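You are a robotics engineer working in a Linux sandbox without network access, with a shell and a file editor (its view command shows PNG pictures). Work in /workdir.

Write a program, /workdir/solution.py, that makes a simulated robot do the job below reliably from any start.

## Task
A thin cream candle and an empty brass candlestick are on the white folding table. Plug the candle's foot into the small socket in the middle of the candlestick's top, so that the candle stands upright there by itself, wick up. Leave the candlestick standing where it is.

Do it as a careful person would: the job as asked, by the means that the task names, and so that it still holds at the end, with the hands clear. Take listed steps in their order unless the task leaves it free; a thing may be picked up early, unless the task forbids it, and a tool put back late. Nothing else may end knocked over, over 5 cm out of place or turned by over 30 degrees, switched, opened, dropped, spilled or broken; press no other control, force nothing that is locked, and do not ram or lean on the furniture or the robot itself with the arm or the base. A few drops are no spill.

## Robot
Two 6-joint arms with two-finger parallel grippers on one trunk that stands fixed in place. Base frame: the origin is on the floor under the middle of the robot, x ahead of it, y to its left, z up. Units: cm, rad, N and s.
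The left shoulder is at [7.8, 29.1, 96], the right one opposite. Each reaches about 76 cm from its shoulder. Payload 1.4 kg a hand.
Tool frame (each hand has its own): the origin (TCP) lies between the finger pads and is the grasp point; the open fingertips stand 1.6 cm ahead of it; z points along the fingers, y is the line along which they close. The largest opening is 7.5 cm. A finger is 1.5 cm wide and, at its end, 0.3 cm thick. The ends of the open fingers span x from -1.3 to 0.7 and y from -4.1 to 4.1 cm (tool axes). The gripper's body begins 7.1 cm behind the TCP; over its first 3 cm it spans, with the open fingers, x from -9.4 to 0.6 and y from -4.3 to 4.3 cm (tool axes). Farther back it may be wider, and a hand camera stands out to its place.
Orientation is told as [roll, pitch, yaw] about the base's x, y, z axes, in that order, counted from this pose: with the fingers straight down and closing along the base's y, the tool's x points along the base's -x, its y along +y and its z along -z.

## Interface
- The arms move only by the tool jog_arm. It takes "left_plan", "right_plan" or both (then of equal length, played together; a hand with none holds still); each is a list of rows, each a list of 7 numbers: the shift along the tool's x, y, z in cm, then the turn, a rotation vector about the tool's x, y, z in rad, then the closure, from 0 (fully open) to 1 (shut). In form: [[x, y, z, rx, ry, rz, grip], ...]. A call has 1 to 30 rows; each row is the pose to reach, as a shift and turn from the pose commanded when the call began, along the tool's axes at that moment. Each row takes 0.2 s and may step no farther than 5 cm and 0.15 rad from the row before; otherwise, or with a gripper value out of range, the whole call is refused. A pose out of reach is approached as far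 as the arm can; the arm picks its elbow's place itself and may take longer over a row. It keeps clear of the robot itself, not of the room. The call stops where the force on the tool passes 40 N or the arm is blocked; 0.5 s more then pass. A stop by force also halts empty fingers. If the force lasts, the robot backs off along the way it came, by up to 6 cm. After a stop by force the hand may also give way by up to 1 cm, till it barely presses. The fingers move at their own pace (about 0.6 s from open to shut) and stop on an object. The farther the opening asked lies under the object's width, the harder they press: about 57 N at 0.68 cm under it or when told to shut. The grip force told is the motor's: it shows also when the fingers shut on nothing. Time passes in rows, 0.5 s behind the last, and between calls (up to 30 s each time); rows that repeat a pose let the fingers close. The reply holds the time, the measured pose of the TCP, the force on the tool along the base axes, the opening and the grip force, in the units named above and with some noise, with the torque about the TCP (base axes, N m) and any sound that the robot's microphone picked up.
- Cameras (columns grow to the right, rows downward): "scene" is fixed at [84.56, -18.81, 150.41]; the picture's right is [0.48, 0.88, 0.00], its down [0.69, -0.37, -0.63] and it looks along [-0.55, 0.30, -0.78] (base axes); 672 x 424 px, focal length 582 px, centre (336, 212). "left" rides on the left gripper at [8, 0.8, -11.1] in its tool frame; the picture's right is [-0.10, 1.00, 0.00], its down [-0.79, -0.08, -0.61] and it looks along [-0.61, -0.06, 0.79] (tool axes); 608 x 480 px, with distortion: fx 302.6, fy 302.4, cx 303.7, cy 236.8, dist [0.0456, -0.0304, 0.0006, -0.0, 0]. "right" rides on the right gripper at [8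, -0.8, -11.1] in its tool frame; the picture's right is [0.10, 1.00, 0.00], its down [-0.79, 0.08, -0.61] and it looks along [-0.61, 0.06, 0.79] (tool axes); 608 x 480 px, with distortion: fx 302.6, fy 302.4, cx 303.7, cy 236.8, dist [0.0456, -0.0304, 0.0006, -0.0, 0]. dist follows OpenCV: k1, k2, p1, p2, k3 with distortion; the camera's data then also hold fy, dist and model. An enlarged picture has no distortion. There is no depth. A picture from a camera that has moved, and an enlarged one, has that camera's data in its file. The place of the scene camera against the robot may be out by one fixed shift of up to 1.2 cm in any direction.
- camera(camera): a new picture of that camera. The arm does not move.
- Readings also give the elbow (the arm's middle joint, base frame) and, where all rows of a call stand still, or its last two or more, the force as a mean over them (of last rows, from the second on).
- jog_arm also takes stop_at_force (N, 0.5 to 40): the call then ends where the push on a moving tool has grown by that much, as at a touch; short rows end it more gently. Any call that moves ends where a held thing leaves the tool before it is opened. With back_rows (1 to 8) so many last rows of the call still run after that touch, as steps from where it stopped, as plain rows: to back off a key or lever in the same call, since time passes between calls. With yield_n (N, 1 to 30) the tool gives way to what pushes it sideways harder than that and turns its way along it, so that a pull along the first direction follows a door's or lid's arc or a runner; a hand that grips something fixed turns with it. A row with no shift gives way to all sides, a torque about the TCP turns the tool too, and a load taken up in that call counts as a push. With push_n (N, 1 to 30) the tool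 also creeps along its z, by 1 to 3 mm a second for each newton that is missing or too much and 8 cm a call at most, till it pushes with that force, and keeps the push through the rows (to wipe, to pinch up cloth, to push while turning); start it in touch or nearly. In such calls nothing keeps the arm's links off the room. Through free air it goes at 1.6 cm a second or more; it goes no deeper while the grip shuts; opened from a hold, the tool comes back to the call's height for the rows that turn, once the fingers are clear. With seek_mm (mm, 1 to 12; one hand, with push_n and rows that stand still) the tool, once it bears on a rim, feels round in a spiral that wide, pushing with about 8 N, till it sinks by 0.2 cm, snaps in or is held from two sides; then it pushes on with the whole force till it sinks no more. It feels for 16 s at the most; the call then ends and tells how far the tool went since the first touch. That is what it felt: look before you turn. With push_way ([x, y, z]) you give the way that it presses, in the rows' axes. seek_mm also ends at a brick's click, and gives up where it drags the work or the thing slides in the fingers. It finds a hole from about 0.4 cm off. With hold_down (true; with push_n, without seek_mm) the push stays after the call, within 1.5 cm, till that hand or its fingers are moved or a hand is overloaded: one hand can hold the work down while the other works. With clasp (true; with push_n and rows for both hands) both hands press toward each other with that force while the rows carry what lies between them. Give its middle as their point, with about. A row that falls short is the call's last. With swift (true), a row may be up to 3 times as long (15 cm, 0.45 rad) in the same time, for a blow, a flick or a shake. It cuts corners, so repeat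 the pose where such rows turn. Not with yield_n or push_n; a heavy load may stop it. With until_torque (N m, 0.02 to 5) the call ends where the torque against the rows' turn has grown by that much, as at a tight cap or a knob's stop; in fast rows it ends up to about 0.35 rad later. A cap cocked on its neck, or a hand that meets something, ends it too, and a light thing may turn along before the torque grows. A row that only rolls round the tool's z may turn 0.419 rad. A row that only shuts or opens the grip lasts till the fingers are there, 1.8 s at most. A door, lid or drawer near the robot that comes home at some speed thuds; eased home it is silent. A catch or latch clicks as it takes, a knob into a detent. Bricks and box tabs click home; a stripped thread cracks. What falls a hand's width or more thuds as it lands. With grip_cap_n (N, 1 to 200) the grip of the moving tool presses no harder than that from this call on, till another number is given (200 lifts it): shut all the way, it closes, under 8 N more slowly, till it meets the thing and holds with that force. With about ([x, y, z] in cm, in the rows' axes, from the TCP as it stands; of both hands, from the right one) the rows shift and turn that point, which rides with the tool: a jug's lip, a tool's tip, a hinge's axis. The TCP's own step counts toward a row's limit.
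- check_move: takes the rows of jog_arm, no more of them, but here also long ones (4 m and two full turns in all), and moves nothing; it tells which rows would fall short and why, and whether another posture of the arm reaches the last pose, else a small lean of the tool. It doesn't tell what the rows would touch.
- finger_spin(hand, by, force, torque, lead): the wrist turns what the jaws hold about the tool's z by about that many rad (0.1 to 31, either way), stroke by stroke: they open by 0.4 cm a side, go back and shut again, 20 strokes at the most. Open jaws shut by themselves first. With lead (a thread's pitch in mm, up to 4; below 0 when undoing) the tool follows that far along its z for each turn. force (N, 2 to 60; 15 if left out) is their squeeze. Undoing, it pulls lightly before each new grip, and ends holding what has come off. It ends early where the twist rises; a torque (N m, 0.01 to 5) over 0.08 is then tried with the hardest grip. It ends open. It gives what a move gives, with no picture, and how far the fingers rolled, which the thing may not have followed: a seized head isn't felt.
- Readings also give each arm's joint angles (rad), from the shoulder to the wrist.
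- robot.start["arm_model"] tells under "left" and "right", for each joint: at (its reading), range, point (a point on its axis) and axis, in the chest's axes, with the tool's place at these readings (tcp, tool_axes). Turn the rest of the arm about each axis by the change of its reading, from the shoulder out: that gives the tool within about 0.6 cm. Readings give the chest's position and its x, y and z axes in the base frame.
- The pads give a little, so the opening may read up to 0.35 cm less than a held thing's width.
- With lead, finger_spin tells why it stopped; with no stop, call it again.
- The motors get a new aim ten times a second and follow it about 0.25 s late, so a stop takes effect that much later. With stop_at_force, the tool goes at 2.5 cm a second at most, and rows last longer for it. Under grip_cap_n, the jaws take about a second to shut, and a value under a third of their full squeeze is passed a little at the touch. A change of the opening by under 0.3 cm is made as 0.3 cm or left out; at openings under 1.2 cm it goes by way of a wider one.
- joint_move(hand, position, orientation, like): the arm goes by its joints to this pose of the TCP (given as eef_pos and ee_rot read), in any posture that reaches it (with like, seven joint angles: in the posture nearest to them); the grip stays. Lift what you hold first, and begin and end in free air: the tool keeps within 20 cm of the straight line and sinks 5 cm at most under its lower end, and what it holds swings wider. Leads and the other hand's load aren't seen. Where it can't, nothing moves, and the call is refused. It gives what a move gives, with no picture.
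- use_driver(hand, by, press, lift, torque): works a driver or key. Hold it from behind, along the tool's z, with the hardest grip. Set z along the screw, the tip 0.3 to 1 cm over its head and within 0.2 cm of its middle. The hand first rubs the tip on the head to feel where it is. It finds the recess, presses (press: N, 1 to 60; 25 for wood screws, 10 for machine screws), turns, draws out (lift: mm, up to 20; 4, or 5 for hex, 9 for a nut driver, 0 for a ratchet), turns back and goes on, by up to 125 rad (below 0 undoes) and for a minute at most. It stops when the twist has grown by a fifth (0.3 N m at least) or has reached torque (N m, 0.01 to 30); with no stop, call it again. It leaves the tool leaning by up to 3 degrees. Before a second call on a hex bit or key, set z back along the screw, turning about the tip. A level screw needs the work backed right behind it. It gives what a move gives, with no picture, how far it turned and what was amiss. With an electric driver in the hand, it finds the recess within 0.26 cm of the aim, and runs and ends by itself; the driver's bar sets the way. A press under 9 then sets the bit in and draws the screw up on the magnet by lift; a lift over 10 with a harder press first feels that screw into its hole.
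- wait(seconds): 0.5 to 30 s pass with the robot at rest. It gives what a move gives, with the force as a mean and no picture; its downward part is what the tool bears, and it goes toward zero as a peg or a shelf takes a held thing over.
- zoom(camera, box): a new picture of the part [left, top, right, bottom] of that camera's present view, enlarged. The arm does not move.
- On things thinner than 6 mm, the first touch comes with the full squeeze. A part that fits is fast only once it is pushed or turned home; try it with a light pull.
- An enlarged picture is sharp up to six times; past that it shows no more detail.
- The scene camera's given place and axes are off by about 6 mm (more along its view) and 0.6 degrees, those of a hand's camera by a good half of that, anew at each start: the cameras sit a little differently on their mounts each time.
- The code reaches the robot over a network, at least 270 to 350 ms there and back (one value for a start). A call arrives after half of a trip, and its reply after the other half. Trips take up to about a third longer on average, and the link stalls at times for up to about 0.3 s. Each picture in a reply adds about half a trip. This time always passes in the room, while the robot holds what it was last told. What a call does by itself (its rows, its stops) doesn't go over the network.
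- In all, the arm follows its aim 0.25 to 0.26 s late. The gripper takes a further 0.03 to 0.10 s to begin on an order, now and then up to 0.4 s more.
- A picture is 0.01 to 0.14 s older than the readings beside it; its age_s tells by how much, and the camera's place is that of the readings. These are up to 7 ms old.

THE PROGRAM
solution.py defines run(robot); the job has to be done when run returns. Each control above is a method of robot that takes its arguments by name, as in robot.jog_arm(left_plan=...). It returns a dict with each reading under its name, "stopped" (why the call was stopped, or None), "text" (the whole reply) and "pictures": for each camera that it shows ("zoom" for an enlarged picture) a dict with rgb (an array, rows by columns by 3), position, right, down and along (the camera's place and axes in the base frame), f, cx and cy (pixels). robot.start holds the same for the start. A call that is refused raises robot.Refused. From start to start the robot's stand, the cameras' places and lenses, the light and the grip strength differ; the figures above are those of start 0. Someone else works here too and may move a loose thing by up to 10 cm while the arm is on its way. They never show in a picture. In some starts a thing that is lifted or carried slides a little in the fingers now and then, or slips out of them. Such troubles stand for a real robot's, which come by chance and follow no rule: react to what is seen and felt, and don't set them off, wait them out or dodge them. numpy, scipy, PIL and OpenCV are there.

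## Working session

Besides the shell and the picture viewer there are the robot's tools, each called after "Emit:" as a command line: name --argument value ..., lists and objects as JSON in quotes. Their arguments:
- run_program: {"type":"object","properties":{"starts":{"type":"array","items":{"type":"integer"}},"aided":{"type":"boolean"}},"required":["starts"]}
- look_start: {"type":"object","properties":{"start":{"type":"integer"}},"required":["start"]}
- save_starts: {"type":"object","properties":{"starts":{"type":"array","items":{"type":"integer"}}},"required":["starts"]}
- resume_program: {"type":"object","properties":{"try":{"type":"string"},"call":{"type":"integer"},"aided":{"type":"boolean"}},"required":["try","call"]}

Start 0 reads:
t: 0.0
left_eef_pos: [29.54, 15.79, 102.84]
left_ee_rot: [0.003, -0.003, 0.0]
left_force: [-0.8, -0.2, -0.1]
left_torque: [-0.02, -0.03, -0.01]
left_opening: 7.49
left_gripper_force: 0.0
left_joint angles: [0.473, 0.173, 0.0, 1.443, 1.524, 1.576, 0.473]
left_elbow: [11.81, 27.02, 122.0]
right_eef_pos: [25.52, -9.85, 102.78]
right_ee_rot: [-0.005, -0.003, 0.006]
right_force: [0.1, -0.9, -1.0]
right_torque: [-0.01, -0.01, 0.01]
right_opening: 7.49
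right_gripper_force: 0.1
right_joint angles: [0.703, 0.173, 0.0, 1.445, 1.524, 1.578, 0.698]
right_elbow: [10.99, -25.79, 122.02]
chest position: [0.02, -0.01, 95.98]
chest axes: [[1.0, 0.0, 0.0], [0.0, 1.0, 0.0], [0.0, 0.0, 1.0]]
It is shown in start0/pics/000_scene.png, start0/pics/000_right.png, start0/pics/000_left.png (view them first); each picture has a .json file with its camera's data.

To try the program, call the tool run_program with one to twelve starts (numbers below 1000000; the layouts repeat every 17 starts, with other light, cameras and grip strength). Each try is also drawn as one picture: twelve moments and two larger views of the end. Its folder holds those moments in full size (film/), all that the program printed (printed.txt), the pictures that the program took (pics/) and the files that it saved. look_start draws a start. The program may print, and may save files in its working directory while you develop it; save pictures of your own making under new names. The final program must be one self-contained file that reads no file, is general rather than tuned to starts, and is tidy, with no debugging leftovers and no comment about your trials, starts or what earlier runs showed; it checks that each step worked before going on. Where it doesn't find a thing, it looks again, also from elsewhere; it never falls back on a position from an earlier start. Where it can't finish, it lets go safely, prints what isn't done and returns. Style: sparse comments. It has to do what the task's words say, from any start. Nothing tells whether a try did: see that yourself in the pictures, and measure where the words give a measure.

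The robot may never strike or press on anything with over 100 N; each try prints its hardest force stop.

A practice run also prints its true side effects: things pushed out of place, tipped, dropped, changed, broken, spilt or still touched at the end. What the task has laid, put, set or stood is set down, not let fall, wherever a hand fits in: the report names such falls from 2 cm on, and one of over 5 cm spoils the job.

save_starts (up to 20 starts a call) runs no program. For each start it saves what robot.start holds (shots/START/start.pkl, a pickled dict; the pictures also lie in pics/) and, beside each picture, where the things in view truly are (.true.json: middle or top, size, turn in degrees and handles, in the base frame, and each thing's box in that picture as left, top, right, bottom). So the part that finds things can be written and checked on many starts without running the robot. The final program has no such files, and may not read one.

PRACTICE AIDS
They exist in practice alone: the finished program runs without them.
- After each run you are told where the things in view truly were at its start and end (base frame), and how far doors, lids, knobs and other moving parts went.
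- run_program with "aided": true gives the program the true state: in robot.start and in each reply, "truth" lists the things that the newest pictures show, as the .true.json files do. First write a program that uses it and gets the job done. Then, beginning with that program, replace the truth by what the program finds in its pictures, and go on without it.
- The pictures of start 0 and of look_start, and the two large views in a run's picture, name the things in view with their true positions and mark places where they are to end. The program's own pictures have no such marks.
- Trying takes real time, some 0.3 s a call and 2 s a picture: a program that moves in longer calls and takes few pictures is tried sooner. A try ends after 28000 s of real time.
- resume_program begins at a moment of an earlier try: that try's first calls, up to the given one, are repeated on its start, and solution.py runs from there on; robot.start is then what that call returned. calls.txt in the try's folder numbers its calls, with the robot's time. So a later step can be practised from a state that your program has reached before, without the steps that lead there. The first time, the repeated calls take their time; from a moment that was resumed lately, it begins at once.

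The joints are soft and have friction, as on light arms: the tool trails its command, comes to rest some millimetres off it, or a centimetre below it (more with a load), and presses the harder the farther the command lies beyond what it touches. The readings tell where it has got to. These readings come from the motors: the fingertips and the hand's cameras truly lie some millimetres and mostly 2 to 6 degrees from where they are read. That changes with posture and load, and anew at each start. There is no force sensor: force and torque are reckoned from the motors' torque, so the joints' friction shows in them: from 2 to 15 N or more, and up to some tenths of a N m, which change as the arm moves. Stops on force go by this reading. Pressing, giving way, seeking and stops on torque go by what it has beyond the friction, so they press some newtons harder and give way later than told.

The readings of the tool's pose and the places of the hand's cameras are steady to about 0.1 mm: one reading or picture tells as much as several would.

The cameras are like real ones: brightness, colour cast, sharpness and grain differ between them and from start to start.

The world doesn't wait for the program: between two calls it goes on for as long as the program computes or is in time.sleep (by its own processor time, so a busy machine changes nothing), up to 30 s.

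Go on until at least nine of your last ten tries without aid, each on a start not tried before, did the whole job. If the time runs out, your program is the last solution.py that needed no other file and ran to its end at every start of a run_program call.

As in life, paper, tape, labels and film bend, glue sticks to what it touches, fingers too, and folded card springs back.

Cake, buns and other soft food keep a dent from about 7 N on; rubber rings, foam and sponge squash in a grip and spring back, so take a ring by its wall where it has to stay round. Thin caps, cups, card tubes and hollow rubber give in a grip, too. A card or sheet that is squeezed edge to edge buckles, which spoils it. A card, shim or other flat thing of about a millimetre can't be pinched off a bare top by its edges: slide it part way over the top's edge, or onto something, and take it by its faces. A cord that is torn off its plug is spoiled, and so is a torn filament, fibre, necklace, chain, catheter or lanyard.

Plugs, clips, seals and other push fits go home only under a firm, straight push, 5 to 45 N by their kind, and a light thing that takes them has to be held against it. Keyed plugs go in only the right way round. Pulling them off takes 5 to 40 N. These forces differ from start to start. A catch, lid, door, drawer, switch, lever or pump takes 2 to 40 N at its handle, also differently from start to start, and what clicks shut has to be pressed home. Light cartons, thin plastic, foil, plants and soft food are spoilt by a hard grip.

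```bash
cd /workdir; ls -laR . | head -50; cat start0/pics/*.json; nproc; python3 -c "import cv2, numpy, scipy; print(cv2.__version__, numpy.__version__, scipy.__version__)"
```

```text
.:
total 16
drwxr-xr-x  4 agent agent 4096 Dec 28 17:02 .
drwxr-xr-x 22 root  root  4096 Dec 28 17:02 ..
drwxr-xr-x  2 agent agent 4096 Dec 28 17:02 pics
drwxr-xr-x  3 agent agent 4096 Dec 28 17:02 start0

./pics:
total 8
drwxr-xr-x 2 agent agent 4096 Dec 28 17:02 .
drwxr-xr-x 4 agent agent 4096 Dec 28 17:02 ..

./start0:
total 12
drwxr-xr-x 3 agent agent 4096 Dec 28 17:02 .
drwxr-xr-x 4 agent agent 4096 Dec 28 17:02 ..
drwxr-xr-x 2 agent agent 4096 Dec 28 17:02 pics

./start0/pics:
total 996
drwxr-xr-x 2 agent agent   4096 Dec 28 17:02 .
drwxr-xr-x 3 agent agent   4096 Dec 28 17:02 ..
-rw-r--r-- 1 agent agent    273 Jan  1  1970 000_left.json
-rw-r--r-- 1 agent agent 302161 Jan  1  1970 000_left.png
-rw-r--r-- 1 agent agent    274 Jan  1  1970 000_right.json
-rw-r--r-- 1 agent agent 294793 Jan  1  1970 000_right.png
-rw-r--r-- 1 agent agent    195 Jan  1  1970 000_scene.json
-rw-r--r-- 1 agent agent 401210 Jan  1  1970 000_scene.png
{"position": [21.44, 16.54, 113.93], "right": [0.0982, 0.9951, 0.0034], "down": [0.7846, -0.0795, 0.6149], "along": [0.6122, -0.0578, -0.7886], "f": 302.6, "cx": 303.7, "cy": 236.8, "fy": 302.4, "dist": [0.0456, -0.0304, 0.0006, -0.0, 0], "model": "radial", "age_s": 0.045}{"position": [17.38, -10.65, 113.85], "right": [-0.1018, 0.9948, -0.0061], "down": [0.7839, 0.0841, 0.6152], "along": [0.6125, 0.0578, -0.7883], "f": 302.6, "cx": 303.7, "cy": 236.8, "fy": 302.4, "dist": [0.0456, -0.0304, 0.0006, -0.0, 0], "model": "radial", "age_s": 0.027}{"position": [84.56, -18.81, 150.41], "right": [0.4757, 0.8796, 0.0], "down": [0.6855, -0.3707, -0.6267], "along": [-0.5512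, 0.2981, -0.7793], "f": 582.5, "cx": 336.0, "cy": 212.0, "age_s": 0.05}2
4.12.0 2.3.5 1.16.1
```

View /workdir/start0/pics/000_scene.png

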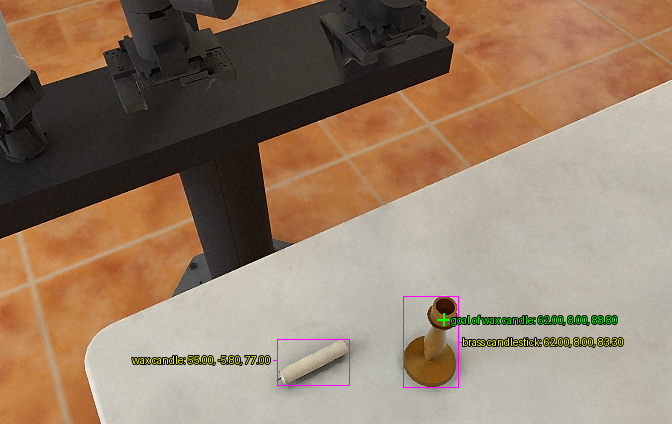

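View /workdir/start0/pics/000_right.png

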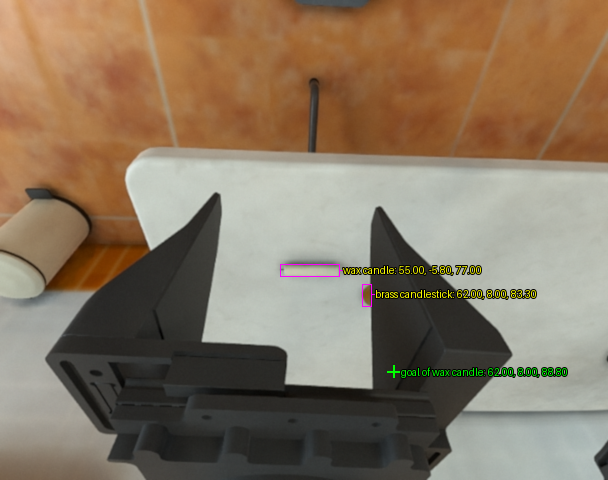

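View /workdir/start0/pics/000_left.png

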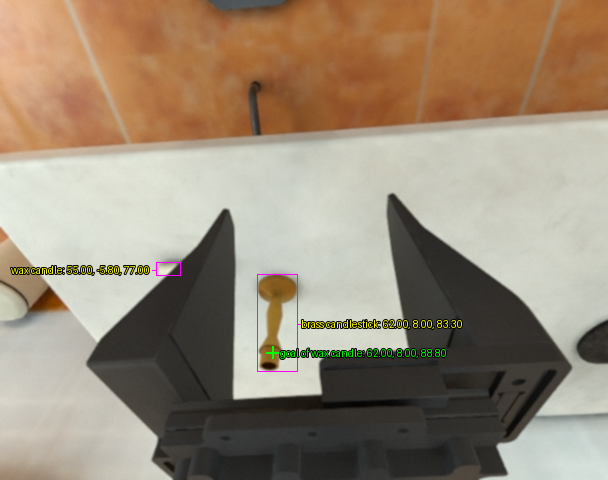

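Emit:
save_starts --starts '[0,1,2,3,4,5,6,7,8,9,10,11,12,13,14,15,16]'

```text
shots/0: start.pkl, pics/000_scene.true.json, pics/000_right.true.json, pics/000_left.true.json
shots/1: start.pkl, pics/000_scene.true.json, pics/000_right.true.json, pics/000_left.true.json
shots/2: start.pkl, pics/000_scene.true.json, pics/000_right.true.json, pics/000_left.true.json
shots/3: start.pkl, pics/000_scene.true.json, pics/000_right.true.json, pics/000_left.true.json
shots/4: start.pkl, pics/000_scene.true.json, pics/000_right.true.json, pics/000_left.true.json
shots/5: start.pkl, pics/000_scene.true.json, pics/000_right.true.json, pics/000_left.true.json
shots/6: start.pkl, pics/000_scene.true.json, pics/000_right.true.json, pics/000_left.true.json
shots/7: start.pkl, pics/000_scene.true.json, pics/000_right.true.json, pics/000_left.true.json
shots/8: start.pkl, pics/000_scene.true.json, pics/000_right.true.json, pics/000_left.true.json
shots/9: start.pkl, pics/000_scene.true.json, pics/000_right.true.json, pics/000_left.true.json
shots/10: start.pkl, pics/000_scene.true.json, pics/000_right.true.json, pics/000_left.true.json
shots/11: start.pkl, pics/000_scene.true.json, pics/000_right.true.json, pics/000_left.true.json
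shots/12: start.pkl, pics/000_scene.true.json, pics/000_right.true.json, pics/000_left.true.json
shots/13: start.pkl, pics/000_scene.true.json, pics/000_right.true.json, pics/000_left.true.json
shots/14: start.pkl, pics/000_scene.true.json, pics/000_right.true.json, pics/000_left.true.json
shots/15: start.pkl, pics/000_scene.true.json, pics/000_right.true.json, pics/000_left.true.json
shots/16: start.pkl, pics/000_scene.true.json, pics/000_right.true.json, pics/000_left.true.json
```

```bash
cd /workdir; ls shots/0 shots/0/pics; cat shots/0/pics/000_scene.true.json; echo; python3 -c "
import pickle
d=pickle.load(open('shots/0/start.pkl','rb'))
for k,v in d.items():
    if k=='pictures':
        for c,p in v.items(): print(c,{a:(b if a!='rgb' else b.shape) for a,b in p.items()})
    else: print(k,repr(v))
"
```

```text
shots/0:
pics
start.pkl

shots/0/pics:
000_left.json
000_left.png
000_left.true.json
000_right.json
000_right.png
000_right.true.json
000_scene.json
000_scene.png
000_scene.true.json
{"time_s": 0.0, "things": [{"name": "wax candle", "centre": [55.0, -5.8, 77.0], "size": [2.0, 2.0, 9.5], "yaw": 0.0, "tilt": 90, "foot_top_z": [76.0, 78.0], "box": [277, 339, 349, 385]}, {"name": "brass candlestick", "centre": [62.0, 8.0, 83.3], "size": [7.2, 7.2, 14.7], "yaw": 0.0, "tilt": 0, "foot_top_z": [76.0, 90.7], "box": [403, 296, 458, 387]}]}
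stopped None
text 't: 0.0\nleft_eef_pos: [29.54, 15.79, 102.84]\nleft_ee_rot: [0.003, -0.003, 0.0]\nleft_force: [-0.8, -0.2, -0.1]\nleft_torque: [-0.02, -0.03, -0.01]\nleft_opening: 7.49\nleft_gripper_force: 0.0\nleft_joint angles: [0.473, 0.173, 0.0, 1.443, 1.524, 1.576, 0.473]\nleft_elbow: [11.81, 27.02, 122.0]\nright_eef_pos: [25.52, -9.85, 102.78]\nright_ee_rot: [-0.005, -0.003, 0.006]\nright_force: [0.1, -0.9, -1.0]\nright_torque: [-0.01, -0.01, 0.01]\nright_opening: 7.49\nright_gripper_force: 0.1\nright_joint angles: [0.703, 0.173, 0.0, 1.445, 1.524, 1.578, 0.698]\nright_elbow: [10.99, -25.79, 122.02]\nchest position: [0.02, -0.01, 95.98]\nchest axes: [[1.0, 0.0, 0.0], [0.0, 1.0, 0.0], [0.0, 0.0, 1.0]]'
t 0.0
left_eef_pos [29.54, 15.79, 102.84]
left_ee_rot [0.003, -0.003, 0.0]
left_force [-0.8, -0.2, -0.1]
left_torque [-0.02, -0.03, -0.01]
left_opening 7.49
left_gripper_force 0.0
left_joint angles [0.473, 0.173, 0.0, 1.443, 1.524, 1.576, 0.473]
left_elbow [11.81, 27.02, 122.0]
right_eef_pos [25.52, -9.85, 102.78]
right_ee_rot [-0.005, -0.003, 0.006]
right_force [0.1, -0.9, -1.0]
right_torque [-0.01, -0.01, 0.01]
right_opening 7.49
right_gripper_force 0.1
right_joint angles [0.703, 0.173, 0.0, 1.445, 1.524, 1.578, 0.698]
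right_elbow [10.99, -25.79, 122.02]
chest position [0.02, -0.01, 95.98]
chest axes [[1.0, 0.0, 0.0], [0.0, 1.0, 0.0], [0.0, 0.0, 1.0]]
scene {'position': array([ 84.56, -18.81, 150.41]), 'right': array([0.4757, 0.8796, 0.    ]), 'down': array([ 0.6855, -0.3707, -0.6267]), 'along': array([-0.5512,  0.2981, -0.7793]), 'f': 582.5, 'cx': 336.0, 'cy': 212.0, 'age_s': 0.05, 'rgb': (424, 672, 3)}
right {'position': array([ 17.38, -10.65, 113.85]), 'right': array([-0.1018,  0.9948, -0.0061]), 'down': array([0.7839, 0.0841, 0.6152]), 'along': array([ 0.6125,  0.0578, -0.7883]), 'f': 302.6, 'cx': 303.7, 'cy': 236.8, 'fy': 302.4, 'dist': array([ 0.0456, -0.0304,  0.0006, -0.    ,  0.    ]), 'model': 'radial', 'age_s': 0.027, 'rgb': (480, 608, 3)}
left {'position': array([ 21.44,  16.54, 113.93]), 'right': array([0.0982, 0.9951, 0.0034]), 'down': array([ 0.7846, -0.0795,  0.6149]), 'along': array([ 0.6122, -0.0578, -0.7886]), 'f': 302.6, 'cx': 303.7, 'cy': 236.8, 'fy': 302.4, 'dist': array([ 0.0456, -0.0304,  0.0006, -0.    ,  0.    ]), 'model': 'radial', 'age_s': 0.045, 'rgb': (480, 608, 3)}
arm_model {'left': {'at': [0.47281, 0.17349, 0.0, 1.44321, 1.5235, 1.57551, 0.47281], 'range': [[-2.58309, 3.01942], [-1.53589, 2.05949], [0.0, 0.0], [0.03491, 3.05433], [-1.53589, 1.53589], [0.03491, 3.10669], [-2.05949, 2.05949]], 'point': [[6.0, 30.0, -4.09], [7.78, 29.09, 0.0], [7.78, 29.09, 0.0], [11.83, 27.01, 26.0], [33.87, 15.74, 30.87], [37.4, 13.94, 23.48], [33.89, 15.75, 19.94]], 'axis': [[0.0, 0.0, -1.0], [0.4554, 0.8903, 0.0], [0.0, 0.0, 0.0], [0.4554, 0.8903, 0.0], [0.4554, 0.8903, 0.0], [0.8903, -0.4554, 0.0013], [-0.0033, -0.0036, 1.0]], 'slides': [False, False, False, False, False, False, False], 'tcp': [29.53, 15.8, 6.83], 'tool_axes': [[-1.0, -0.0001, -0.0033], [-0.0001, 1.0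, 0.0036], [0.0033, 0.0036, -1.0]]}, 'right': {'at': [0.70389, 0.17279, 0.0, 1.44566, 1.5235, 1.57743, 0.69866], 'range': [[-2.58309, 3.01942], [-1.53589, 2.05949], [0.0, 0.0], [0.03491, 3.05433], [-1.53589, 1.53589], [0.03491, 3.10669], [-2.05949, 2.05949]], 'point': [[6.0, -30.0, -4.09], [7.52, -28.7, 0.0], [7.52, -28.7, 0.0], [10.98, -25.76, 26.01], [29.86, -9.74, 30.83], [32.87, -7.19, 23.43], [29.87, -9.76, 19.9]], 'axis': [[0.0, 0.0, 1.0], [-0.6472, 0.7623, 0.0], [0.0, 0.0, 0.0], [-0.6472, 0.7623, 0.0], [-0.6472, 0.7623, 0.0], [-0.7623, -0.6472, 0.0005], [0.0039, -0.0054, -1.0]], 'slides': [False, False, False, False, False, False, False], 'tcp': [25.52, -9.86, 6.78], 'tool_axes': [[-1.0, -0.0053, -0.0039], [-0.0052, 1.0, -0.0055], [0.0039, -0.0054, -1.0]]}}
```

```bash
cd /workdir; python3 -c "
import pickle, json, numpy as np, cv2
ims=[]
for s in range(17):
    d=pickle.load(open(f'shots/{s}/start.pkl','rb'))
    t=json.load(open(f'shots/{s}/pics/000_scene.true.json'))
    print(s, d['pictures']['scene']['position'], d['pictures']['scene']['f'], d['left_eef_pos'], d['right_eef_pos'], d['chest position'] if 'chest position' in d else '')
    print('   ',t)
    im=d['pictures']['scene']['rgb'][:,:,::-1].copy()
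    cv2.putText(im,str(s),(10,30),0,1,(0,255,0),2)
    ims.append(im)
ims.append(ims[0]*0)
cv2.imwrite('pics/m1.png',np.vstack([np.hstack(ims[i*3:i*3+3]) for i in range(3)]))
cv2.imwrite('pics/m2.png',np.vstack([np.hstack(ims[i*3:i*3+3]) for i in range(3,6)]))
"
```

```text
0 [ 84.56 -18.81 150.41] 582.5 [29.54, 15.79, 102.84] [25.52, -9.85, 102.78] [0.02, -0.01, 95.98]
    {'time_s': 0.0, 'things': [{'name': 'wax candle', 'centre': [55.0, -5.8, 77.0], 'size': [2.0, 2.0, 9.5], 'yaw': 0.0, 'tilt': 90, 'foot_top_z': [76.0, 78.0], 'box': [277, 339, 349, 385]}, {'name': 'brass candlestick', 'centre': [62.0, 8.0, 83.3], 'size': [7.2, 7.2, 14.7], 'yaw': 0.0, 'tilt': 0, 'foot_top_z': [76.0, 90.7], 'box': [403, 296, 458, 387]}]}
1 [ 99.23 -24.66 140.53] 582.5 [28.94, 16.52, 102.81] [29.99, -14.6, 102.87] [-0.02, 0.01, 96.0]
    {'time_s': 0.0, 'things': [{'name': 'wax candle', 'centre': [60.0, -5.8, 77.0], 'size': [2.0, 2.0, 9.5], 'yaw': 0.0, 'tilt': 90, 'foot_top_z': [76.0, 78.0], 'box': [294, 341, 370, 385]}, {'name': 'brass candlestick', 'centre': [67.0, 8.0, 83.3], 'size': [7.2, 7.2, 14.7], 'yaw': 0.0, 'tilt': 0, 'foot_top_z': [76.0, 90.7], 'box': [426, 278, 485, 390]}]}
2 [ 96.36 -45.54 131.74] 582.1 [25.87, 8.87, 102.88] [25.01, -11.09, 102.82] [0.01, 0.0, 95.99]
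    {'time_s': 0.0, 'things': [{'name': 'wax candle', 'centre': [65.0, -5.8, 77.0], 'size': [2.0, 2.0, 9.5], 'yaw': 0.0, 'tilt': 90, 'foot_top_z': [76.0, 78.0], 'box': [341, 343, 403, 398]}, {'name': 'brass candlestick', 'centre': [72.0, 8.0, 83.3], 'size': [7.2, 7.2, 14.7], 'yaw': 0.0, 'tilt': 0, 'foot_top_z': [76.0, 90.7], 'box': [454, 247, 511, 366]}]}
3 [102.05 -26.24 135.  ] 582.5 [29.25, 15.89, 102.86] [24.84, -10.95, 102.76] [0.01, 0.0, 96.01]
    {'time_s': 0.0, 'things': [{'name': 'wax candle', 'centre': [60.0, -0.8, 77.0], 'size': [2.0, 2.0, 9.5], 'yaw': 0.0, 'tilt': 90, 'foot_top_z': [76.0, 78.0], 'box': [303, 353, 378, 399]}, {'name': 'brass candlestick', 'centre': [67.0, 13.0, 83.3], 'size': [7.2, 7.2, 14.7], 'yaw': 0.0, 'tilt': 0, 'foot_top_z': [76.0, 90.7], 'box': [436, 278, 495, 398]}]}
4 [100.73 -23.37 132.94] 582.5 [28.89, 16.67, 102.82] [29.94, -14.48, 102.83] [0.01, -0.01, 95.99]
    {'time_s': 0.0, 'things': [{'name': 'wax candle', 'centre': [55.0, -5.8, 77.0], 'size': [2.0, 2.0, 9.5], 'yaw': 0.0, 'tilt': 90, 'foot_top_z': [76.0, 78.0], 'box': [280, 354, 361, 394]}, {'name': 'brass candlestick', 'centre': [62.0, 8.0, 83.3], 'size': [7.2, 7.2, 14.7], 'yaw': 0.0, 'tilt': 0, 'foot_top_z': [76.0, 90.7], 'box': [420, 284, 480, 409]}]}
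5 [100.7  -31.52 131.67] 578.9 [29.94, 14.81, 102.81] [25.97, -8.86, 102.84] [0.01, 0.0, 96.01]
    {'time_s': 0.0, 'things': [{'name': 'wax candle', 'centre': [60.0, -5.8, 77.0], 'size': [2.0, 2.0, 9.5], 'yaw': 0.0, 'tilt': 90, 'foot_top_z': [76.0, 78.0], 'box': [288, 351, 362, 398]}, {'name': 'brass candlestick', 'centre': [67.0, 8.0, 83.3], 'size': [7.2, 7.2, 14.7], 'yaw': 0.0, 'tilt': 0, 'foot_top_z': [76.0, 90.7], 'box': [420, 269, 477, 391]}]}
6 [ 96.58 -33.56 142.81] 582.5 [25.68, 9.08, 102.87] [25.52, -9.96, 102.84] [0.01, -0.02, 96.0]
    {'time_s': 0.0, 'things': [{'name': 'wax candle', 'centre': [65.0, -5.8, 77.0], 'size': [2.0, 2.0, 9.5], 'yaw': 0.0, 'tilt': 90, 'foot_top_z': [76.0, 78.0], 'box': [314, 347, 381, 400]}, {'name': 'brass candlestick', 'centre': [72.0, 8.0, 83.3], 'size': [7.2, 7.2, 14.7], 'yaw': 0.0, 'tilt': 0, 'foot_top_z': [76.0, 90.7], 'box': [435, 274, 494, 381]}]}
7 [ 98.32 -23.47 140.34] 582.5 [28.22, 17.65, 102.88] [25.45, -9.98, 102.81] [-0.01, -0.0, 96.01]
    {'time_s': 0.0, 'things': [{'name': 'wax candle', 'centre': [60.0, -0.8, 77.0], 'size': [2.0, 2.0, 9.5], 'yaw': 0.0, 'tilt': 90, 'foot_top_z': [76.0, 78.0], 'box': [296, 350, 370, 397]}, {'name': 'brass candlestick', 'centre': [67.0, 13.0, 83.3], 'size': [7.2, 7.2, 14.7], 'yaw': 0.0, 'tilt': 0, 'foot_top_z': [76.0, 90.7], 'box': [427, 284, 485, 396]}]}
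8 [ 91.84  21.12 151.03] 582.5 [29.29, 15.57, 102.8] [26.4, -45.69, 102.41] [0.0, 0.02, 96.0]
    {'time_s': 0.0, 'things': [{'name': 'wax candle', 'centre': [55.0, -5.8, 77.0], 'size': [2.0, 2.0, 9.5], 'yaw': 0.0, 'tilt': 90, 'foot_top_z': [76.0, 78.0], 'box': [212, 293, 279, 325]}, {'name': 'brass candlestick', 'centre': [62.0, 8.0, 83.3], 'size': [7.2, 7.2, 14.7], 'yaw': 0.0, 'tilt': 0, 'foot_top_z': [76.0, 90.7], 'box': [291, 323, 345, 414]}]}
9 [ 98.41 -13.07 146.07] 582.5 [24.88, 11.44, 102.83] [26.1, -8.13, 102.78] [0.01, -0.02, 95.99]
    {'time_s': 0.0, 'things': [{'name': 'wax candle', 'centre': [60.0, -5.8, 77.0], 'size': [2.0, 2.0, 9.5], 'yaw': 0.0, 'tilt': 90, 'foot_top_z': [76.0, 78.0], 'box': [264, 354, 341, 389]}, {'name': 'brass candlestick', 'centre': [67.0, 8.0, 83.3], 'size': [7.2, 7.2, 14.7], 'yaw': 0.0, 'tilt': 0, 'foot_top_z': [76.0, 90.7], 'box': [395, 316, 451, 418]}]}
10 [101.3  -26.22 145.07] 582.5 [24.68, 11.85, 102.79] [29.55, -15.36, 102.85] [-0.0, -0.01, 96.0]
    {'time_s': 0.0, 'things': [{'name': 'wax candle', 'centre': [65.0, -5.8, 77.0], 'size': [2.0, 2.0, 9.5], 'yaw': 0.0, 'tilt': 90, 'foot_top_z': [76.0, 78.0], 'box': [314, 346, 384, 390]}, {'name': 'brass candlestick', 'centre': [72.0, 8.0, 83.3], 'size': [7.2, 7.2, 14.7], 'yaw': 0.0, 'tilt': 0, 'foot_top_z': [76.0, 90.7], 'box': [438, 289, 494, 391]}]}
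11 [101.92  -5.52 144.22] 582.5 [28.47, 17.61, 102.84] [25.39, -9.82, 102.86] [0.0, -0.01, 96.0]
    {'time_s': 0.0, 'things': [{'name': 'wax candle', 'centre': [60.0, -0.8, 77.0], 'size': [2.0, 2.0, 9.5], 'yaw': 0.0, 'tilt': 90, 'foot_top_z': [76.0, 78.0], 'box': [264, 354, 344, 381]}, {'name': 'brass candlestick', 'centre': [67.0, 13.0, 83.3], 'size': [7.2, 7.2, 14.7], 'yaw': 0.0, 'tilt': 0, 'foot_top_z': [76.0, 90.7], 'box': [395, 321, 453, 424]}]}
12 [100.37  40.63 133.58] 582.5 [30.07, 14.44, 102.84] [25.08, -10.98, 102.85] [0.0, 0.01, 96.01]
    {'time_s': 0.0, 'things': [{'name': 'wax candle', 'centre': [65.0, -5.8, 77.0], 'size': [2.0, 2.0, 9.5], 'yaw': 0.0, 'tilt': 90, 'foot_top_z': [76.0, 78.0], 'box': [181, 307, 226, 345]}, {'name': 'brass candlestick', 'centre': [72.0, 8.0, 83.3], 'size': [7.2, 7.2, 14.7], 'yaw': 0.0, 'tilt': 0, 'foot_top_z': [76.0, 90.7], 'box': [218, 320, 282, 424]}]}
13 [ 87.76  38.67 144.8 ] 582.5 [29.25, 16.05, 102.88] [39.45, -29.98, 88.42] [0.02, 0.0, 96.0]
    {'time_s': 0.0, 'things': [{'name': 'wax candle', 'centre': [60.0, -0.8, 77.0], 'size': [2.0, 2.0, 9.5], 'yaw': 0.0, 'tilt': 90, 'foot_top_z': [76.0, 78.0], 'box': [198, 269, 256, 315]}, {'name': 'brass candlestick', 'centre': [67.0, 13.0, 83.3], 'size': [7.2, 7.2, 14.7], 'yaw': 0.0, 'tilt': 0, 'foot_top_z': [76.0, 90.7], 'box': [239, 316, 297, 418]}]}
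14 [105.05  31.28 135.28] 582.5 [25.21, 10.37, 102.75] [25.47, -9.92, 102.83] [0.01, 0.02, 95.99]
    {'time_s': 0.0, 'things': [{'name': 'wax candle', 'centre': [65.0, -5.8, 77.0], 'size': [2.0, 2.0, 9.5], 'yaw': 0.0, 'tilt': 90, 'foot_top_z': [76.0, 78.0], 'box': [190, 308, 256, 347]}, {'name': 'brass candlestick', 'centre': [72.0, 8.0, 83.3], 'size': [7.2, 7.2, 14.7], 'yaw': 0.0, 'tilt': 0, 'foot_top_z': [76.0, 90.7], 'box': [251, 318, 313, 424]}]}
15 [  2.1  -60.61 181.68] 582.5 [29.13, 15.99, 102.84] [39.79, -30.26, 88.46] [-0.0, 0.0, 96.01]
    {'time_s': 0.0, 'things': [{'name': 'wax candle', 'centre': [60.0, -0.8, 77.0], 'size': [2.0, 2.0, 9.5], 'yaw': 0.0, 'tilt': 90, 'foot_top_z': [76.0, 78.0], 'box': [390, 232, 422, 264]}, {'name': 'brass candlestick', 'centre': [67.0, 13.0, 83.3], 'size': [7.2, 7.2, 14.7], 'yaw': 0.0, 'tilt': 0, 'foot_top_z': [76.0, 90.7], 'box': [379, 154, 409, 213]}]}
16 [ 16.76  54.62 137.41] 582.5 [29.47, 15.65, 102.83] [25.12, -10.86, 102.81] [0.0, -0.01, 96.0]
    {'time_s': 0.0, 'things': [{'name': 'wax candle', 'centre': [60.0, -0.8, 77.0], 'size': [2.0, 2.0, 9.5], 'yaw': 0.0, 'tilt': 90, 'foot_top_z': [76.0, 78.0], 'box': [297, 298, 343, 341]}, {'name': 'brass candlestick', 'centre': [67.0, 13.0, 83.3], 'size': [7.2, 7.2, 14.7], 'yaw': 0.0, 'tilt': 0, 'foot_top_z': [76.0, 90.7], 'box': [201, 268, 250, 374]}]}
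```

View /workdir/pics/m1.png

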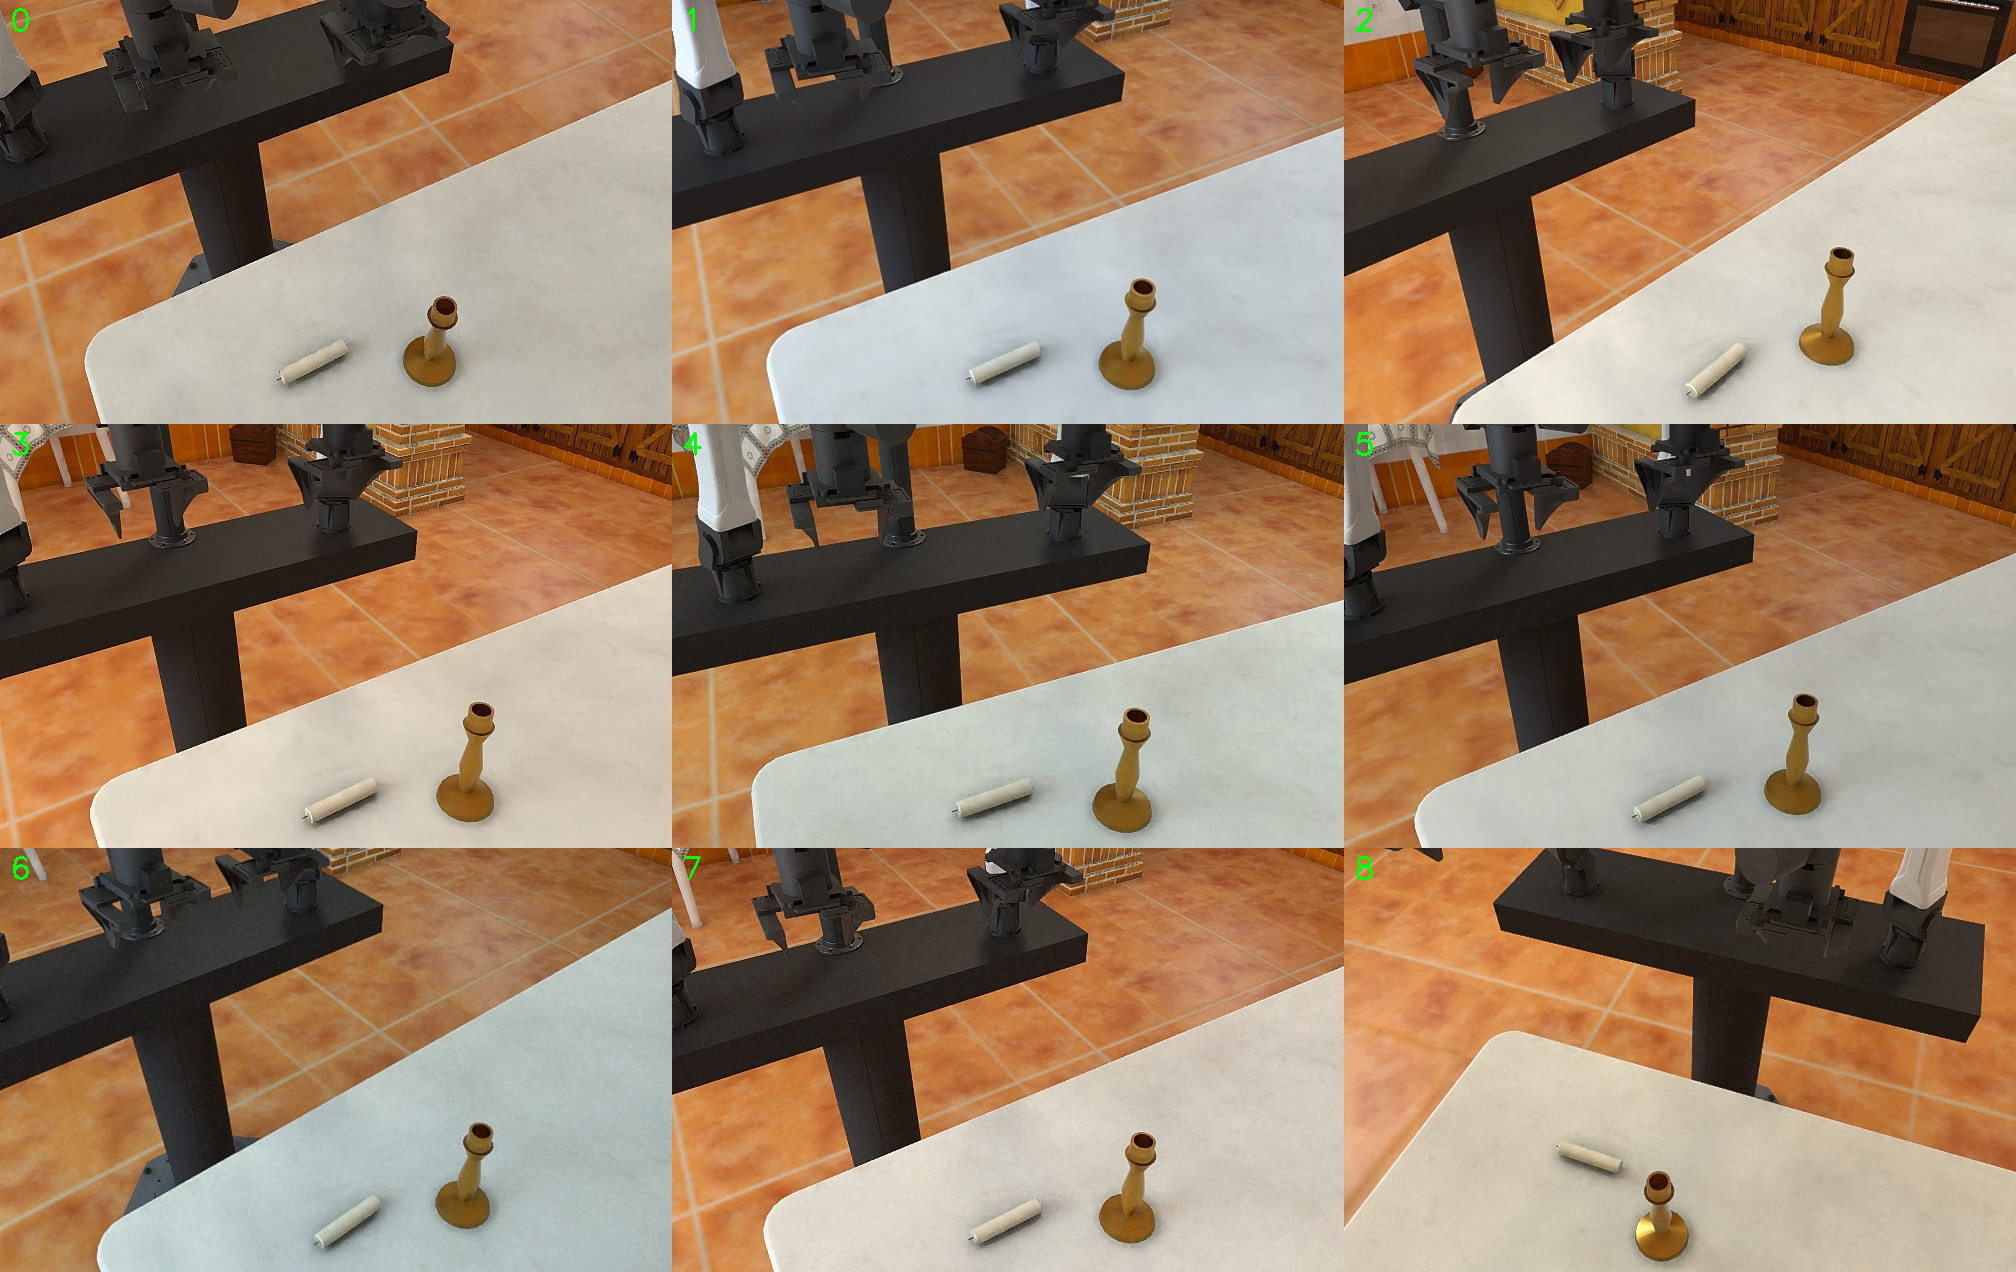

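View /workdir/pics/m2.png

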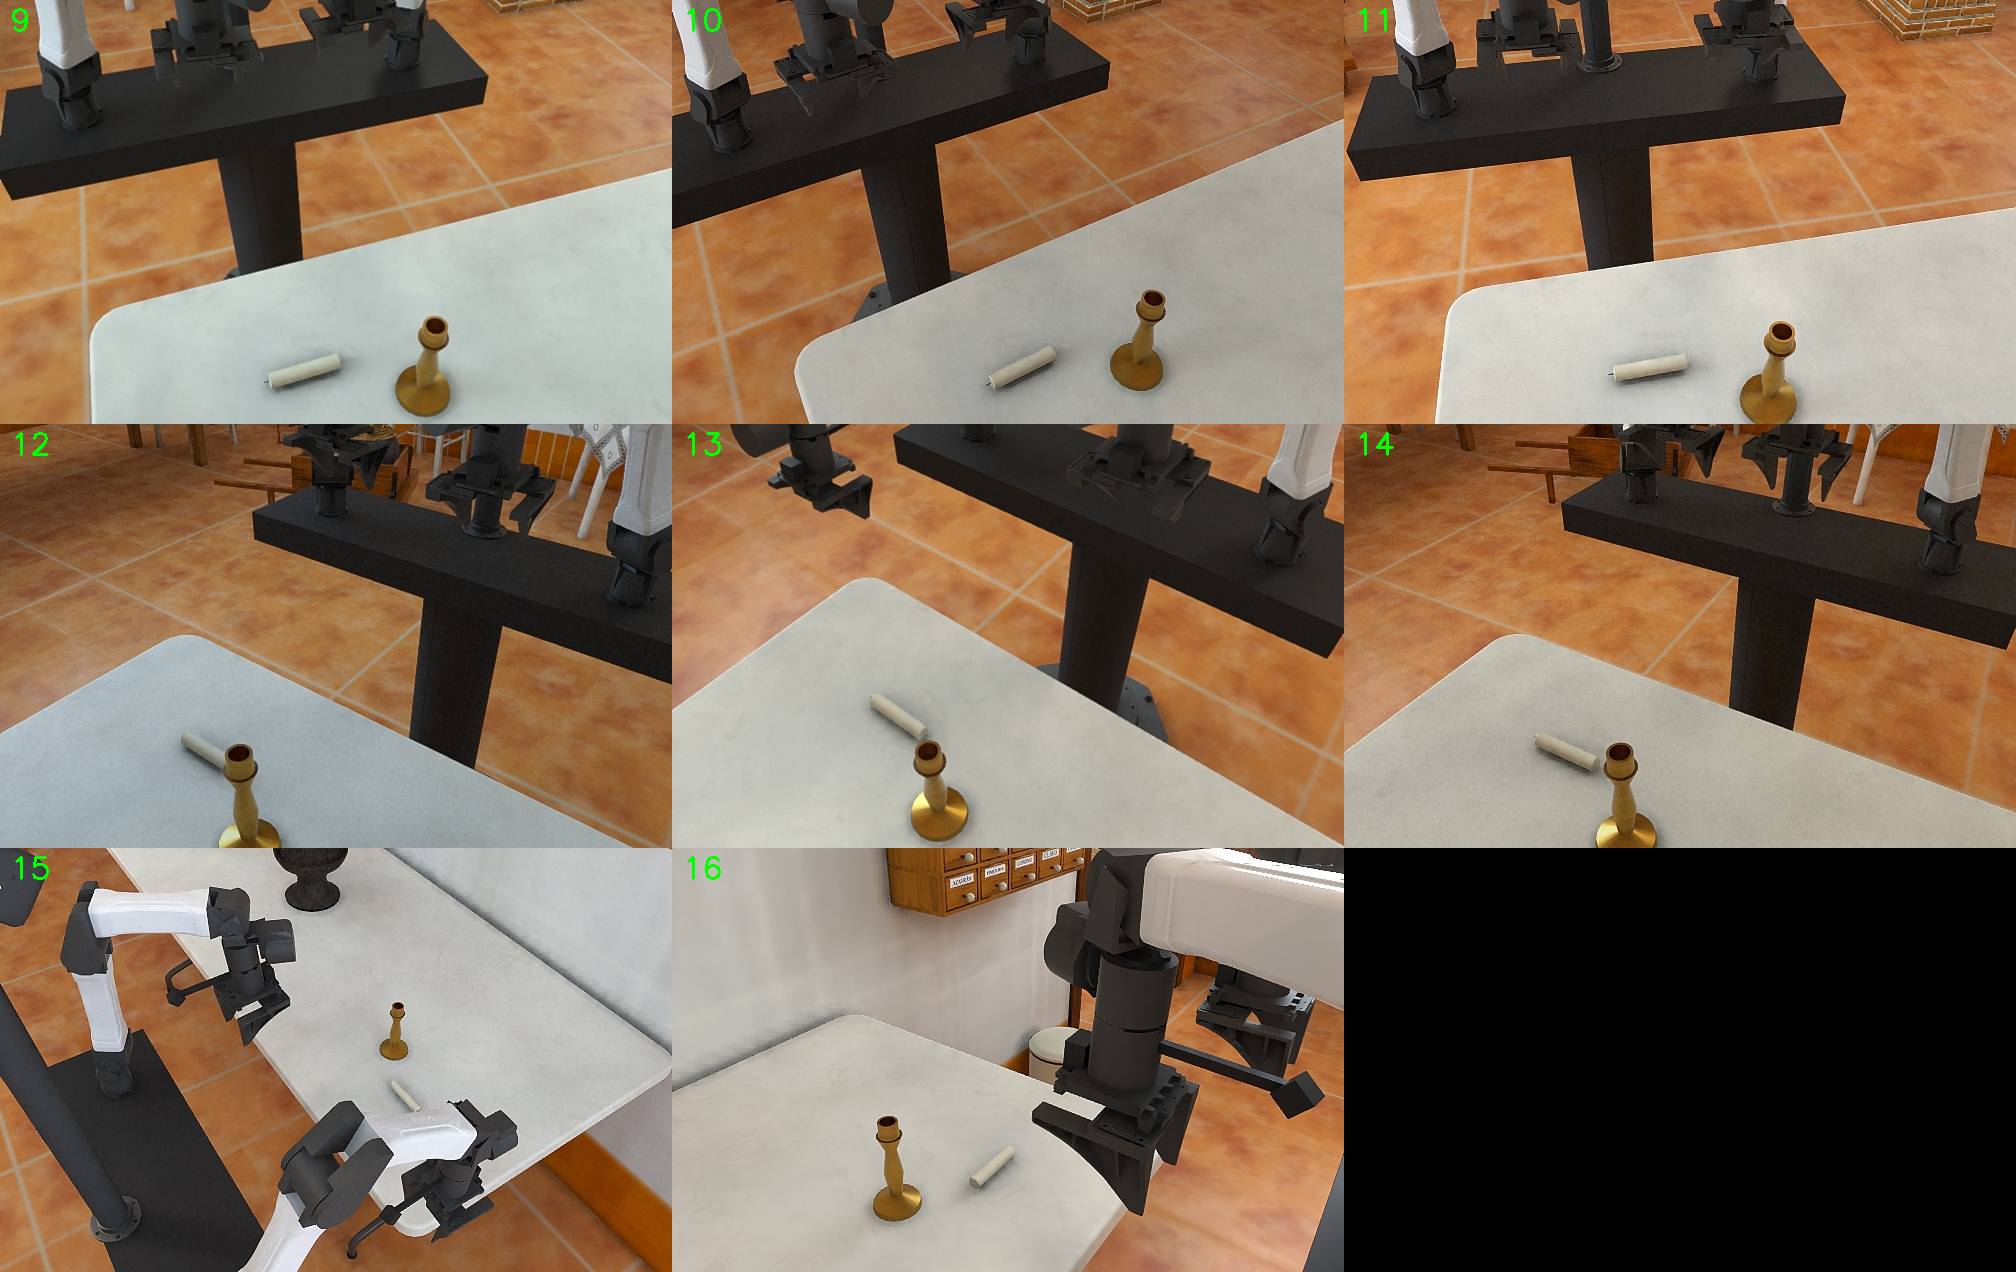

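```bash
mkdir -p /workdir/dev && cd /workdir/dev && cat > kin.py <<'EOF'
import numpy as np
from scipy.spatial.transform import Rotation

UP = np.array([0.0, 0.0, 1.0])
TOOL_DOWN = np.diag([-1.0, 1.0, -1.0])


def unit(v):
    v = np.asarray(v, float)
    return v / max(np.linalg.norm(v), 1e-12)


def rot(vec):
    return Rotation.from_rotvec(np.asarray(vec, float)).as_matrix()


def rotvec(matrix):
    return Rotation.from_matrix(matrix).as_rotvec()


def wrap(angle):
    return (angle + np.pi) % (2 * np.pi) - np.pi


class Kinematics:
    """Closed-form model of one arm: base yaw, three pitch joints, wrist yaw and roll."""

    def __init__(self, model, chest):
        keep = [0, 1, 3, 4, 5, 6]
        self.at = np.array(model["at"])[keep]
        self.range = np.array(model["range"])[keep]
        self.points = np.array(model["point"])[keep] + chest
        self.axes = np.array([unit(a) for a in np.array(model["axis"])[keep]])
        self.tcp = np.array(model["tcp"]) + chest
        self.tool = Rotation.from_matrix(np.array(model["tool_axes"]).T).as_matrix()
        p, a = self.points, self.axes
        self.base = p[0].copy()
        wrist = p[4] + a[4] * ((p[5] - p[4]) @ a[4])
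        self.wrist_in_tool = self.tool.T @ (wrist - self.tcp)
        out = np.cross(a[1], UP)
        self.shoulder = np.array([(p[1] - p[0]) @ out, p[1][2]])
        self.links = [np.linalg.norm(v) for v in (p[2] - p[1], p[3] - p[2], wrist - p[3])]
        self.signs = np.array([np.sign(a[0][2]), 1, 1, 1, 1, 1.0])
        self.zero = np.zeros(6)
        raw = self.angles(self.tcp, self.tool)[0]
        for joint in (4, 5):
            q = self.at.copy()
            q[joint] += 0.05
            self.signs[joint] = np.sign(wrap(self.angles(*self.forward(q))[0] - raw)[joint])
        self.zero = self.at - self.signs * raw

    def forward(self, q):
        turn, shift = np.eye(3), np.zeros(3)
        for point, axis, change in zip(self.points, self.axes, np.asarray(q) - self.at):
            step = rot(axis * change)
            shift = shift + turn @ (point - step @ point)
            turn = turn @ step
        return turn @ self.tcp + shift, turn @ self.tool

    def angles(self, pos, axes):
        wrist = pos + axes @ self.wrist_in_tool
        yaw = np.arctan2(wrist[1] - self.base[1], wrist[0] - self.base[0])
        out = np.array([np.cos(yaw), np.sin(yaw), 0.0])
        side = np.array([-out[1], out[0], 0.0])
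        z = axes[:, 2]
        swing = np.arcsin(np.clip(z @ side, -1, 1))
        pitch = np.arctan2(-z[2], z @ out)
        under = -np.sin(pitch) * out - np.cos(pitch) * UP
        roll = np.arctan2(axes[:, 1] @ under, axes[:, 0] @ under)
        upper, fore, hand = self.links
        reach = (wrist - self.base) @ out - hand * np.cos(pitch) - self.shoulder[0]
        rise = wrist[2] + hand * np.sin(pitch) - self.shoulder[1]
        span = np.hypot(reach, rise)
        bend = np.arccos(np.clip((span ** 2 - upper ** 2 - fore ** 2) / (2 * upper * fore), -1, 1))
        lift = -np.arctan2(rise, reach) - np.arctan2(fore * np.sin(bend), upper + fore * np.cos(bend))
        return np.array([yaw, lift, bend, pitch - lift - bend, swing, roll]), upper + fore - span

    def inverse(self, pos, axes):
        """Joint angles, spare reach (cm) and the least room to a joint limit (rad)."""
        raw, spare = self.angles(pos, axes)
        middle = self.range.mean(1)
        q = middle + wrap(self.zero + self.signs * raw - middle)
        return q, spare, np.minimum(q - self.range[:, 0], self.range[:, 1] - q).min()
EOF
cat > t_kin.py <<'EOF'
import pickle, numpy as np
from kin import *
np.set_printoptions(precision=3,suppress=True)
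for s in (0,8,13,15):
    d=pickle.load(open(f'../shots/{s}/start.pkl','rb'))
    for h in ('left','right'):
        k=Kinematics(d['arm_model'][h],np.array(d['chest position']))
        err=0
        for i in range(200):
            q=k.range[:,0]+(k.range[:,1]-k.range[:,0])*np.random.rand(6)
            q[0]=np.random.uniform(-1,1); q[1]=np.random.uniform(0.2,1.5); q[2]=np.random.uniform(0.5,1.5);q[3]=np.random.uniform(-1.5,0.5)
            p,R=k.forward(q); q2=k.inverse(p,R)[0]
            p2,R2=k.forward(q2)
            err=max(err,np.linalg.norm(p-p2))
        R=Rotation.from_euler('xyz',d[h+'_ee_rot']).as_matrix()@TOOL_DOWN
        print(s,h,k.wrist_in_tool,np.array(k.links),k.signs,k.zero,'err',round(err,3),d[h+'_ee_rot'],np.abs(R-k.tool).max().round(4))
EOF
python3 t_kin.py
```

```text
0 left [ -4.405  -0.    -16.631] [26.396 25.229  7.395] [-1.  1.  1.  1.  1.  1.] [ 0.     1.571  0.24  -0.24   1.571 -0.   ] err 0.008 [0.003, -0.003, 0.0] 0.0006
0 right [ -4.405   0.001 -16.635] [26.403 25.226  7.398] [ 1.  1.  1.  1. -1. -1.] [ 0.     1.571  0.24  -0.24   1.571  0.   ] err 0.015 [-0.005, -0.003, 0.006] 0.0009
8 left [ -4.404  -0.    -16.635] [26.4   25.228  7.395] [-1.  1.  1.  1.  1.  1.] [-0.     1.571  0.24  -0.24   1.571 -0.   ] err 0.011 [0.004, 0.01, -0.003] 0.0012
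8 right [ -4.398  -0.002 -16.627] [26.396 25.232  7.399] [ 1.  1.  1.  1. -1. -1.] [-0.     1.571  0.24  -0.24   1.571 -0.   ] err 0.022 [-0.011, 0.002, -0.005] 0.0008
13 left [ -4.399  -0.003 -16.628] [26.403 25.226  7.406] [-1.  1.  1.  1.  1.  1.] [-0.     1.571  0.24  -0.24   1.571 -0.   ] err 0.01 [-0.007, -0.003, 0.0] 0.0009
13 right [ -4.402  -0.001 -16.626] [26.399 25.215  7.406] [ 1.  1.  1.  1. -1. -1.] [-0.     1.57   0.241 -0.24   1.571 -0.   ] err 0.01 [-0.007, 0.012, 0.007] 0.0009
15 left [ -4.4    -0.003 -16.632] [26.396 25.226  7.399] [-1.  1.  1.  1.  1.  1.] [-0.     1.571  0.24  -0.24   1.571 -0.   ] err 0.009 [-0.002, 0.007, -0.002] 0.0005
15 right [ -4.396  -0.001 -16.621] [26.399 25.221  7.404] [ 1.  1.  1.  1. -1. -1.] [ 0.     1.571  0.24  -0.24   1.571  0.   ] err 0.013 [-0.003, -0.003, 0.0] 0.0012
```

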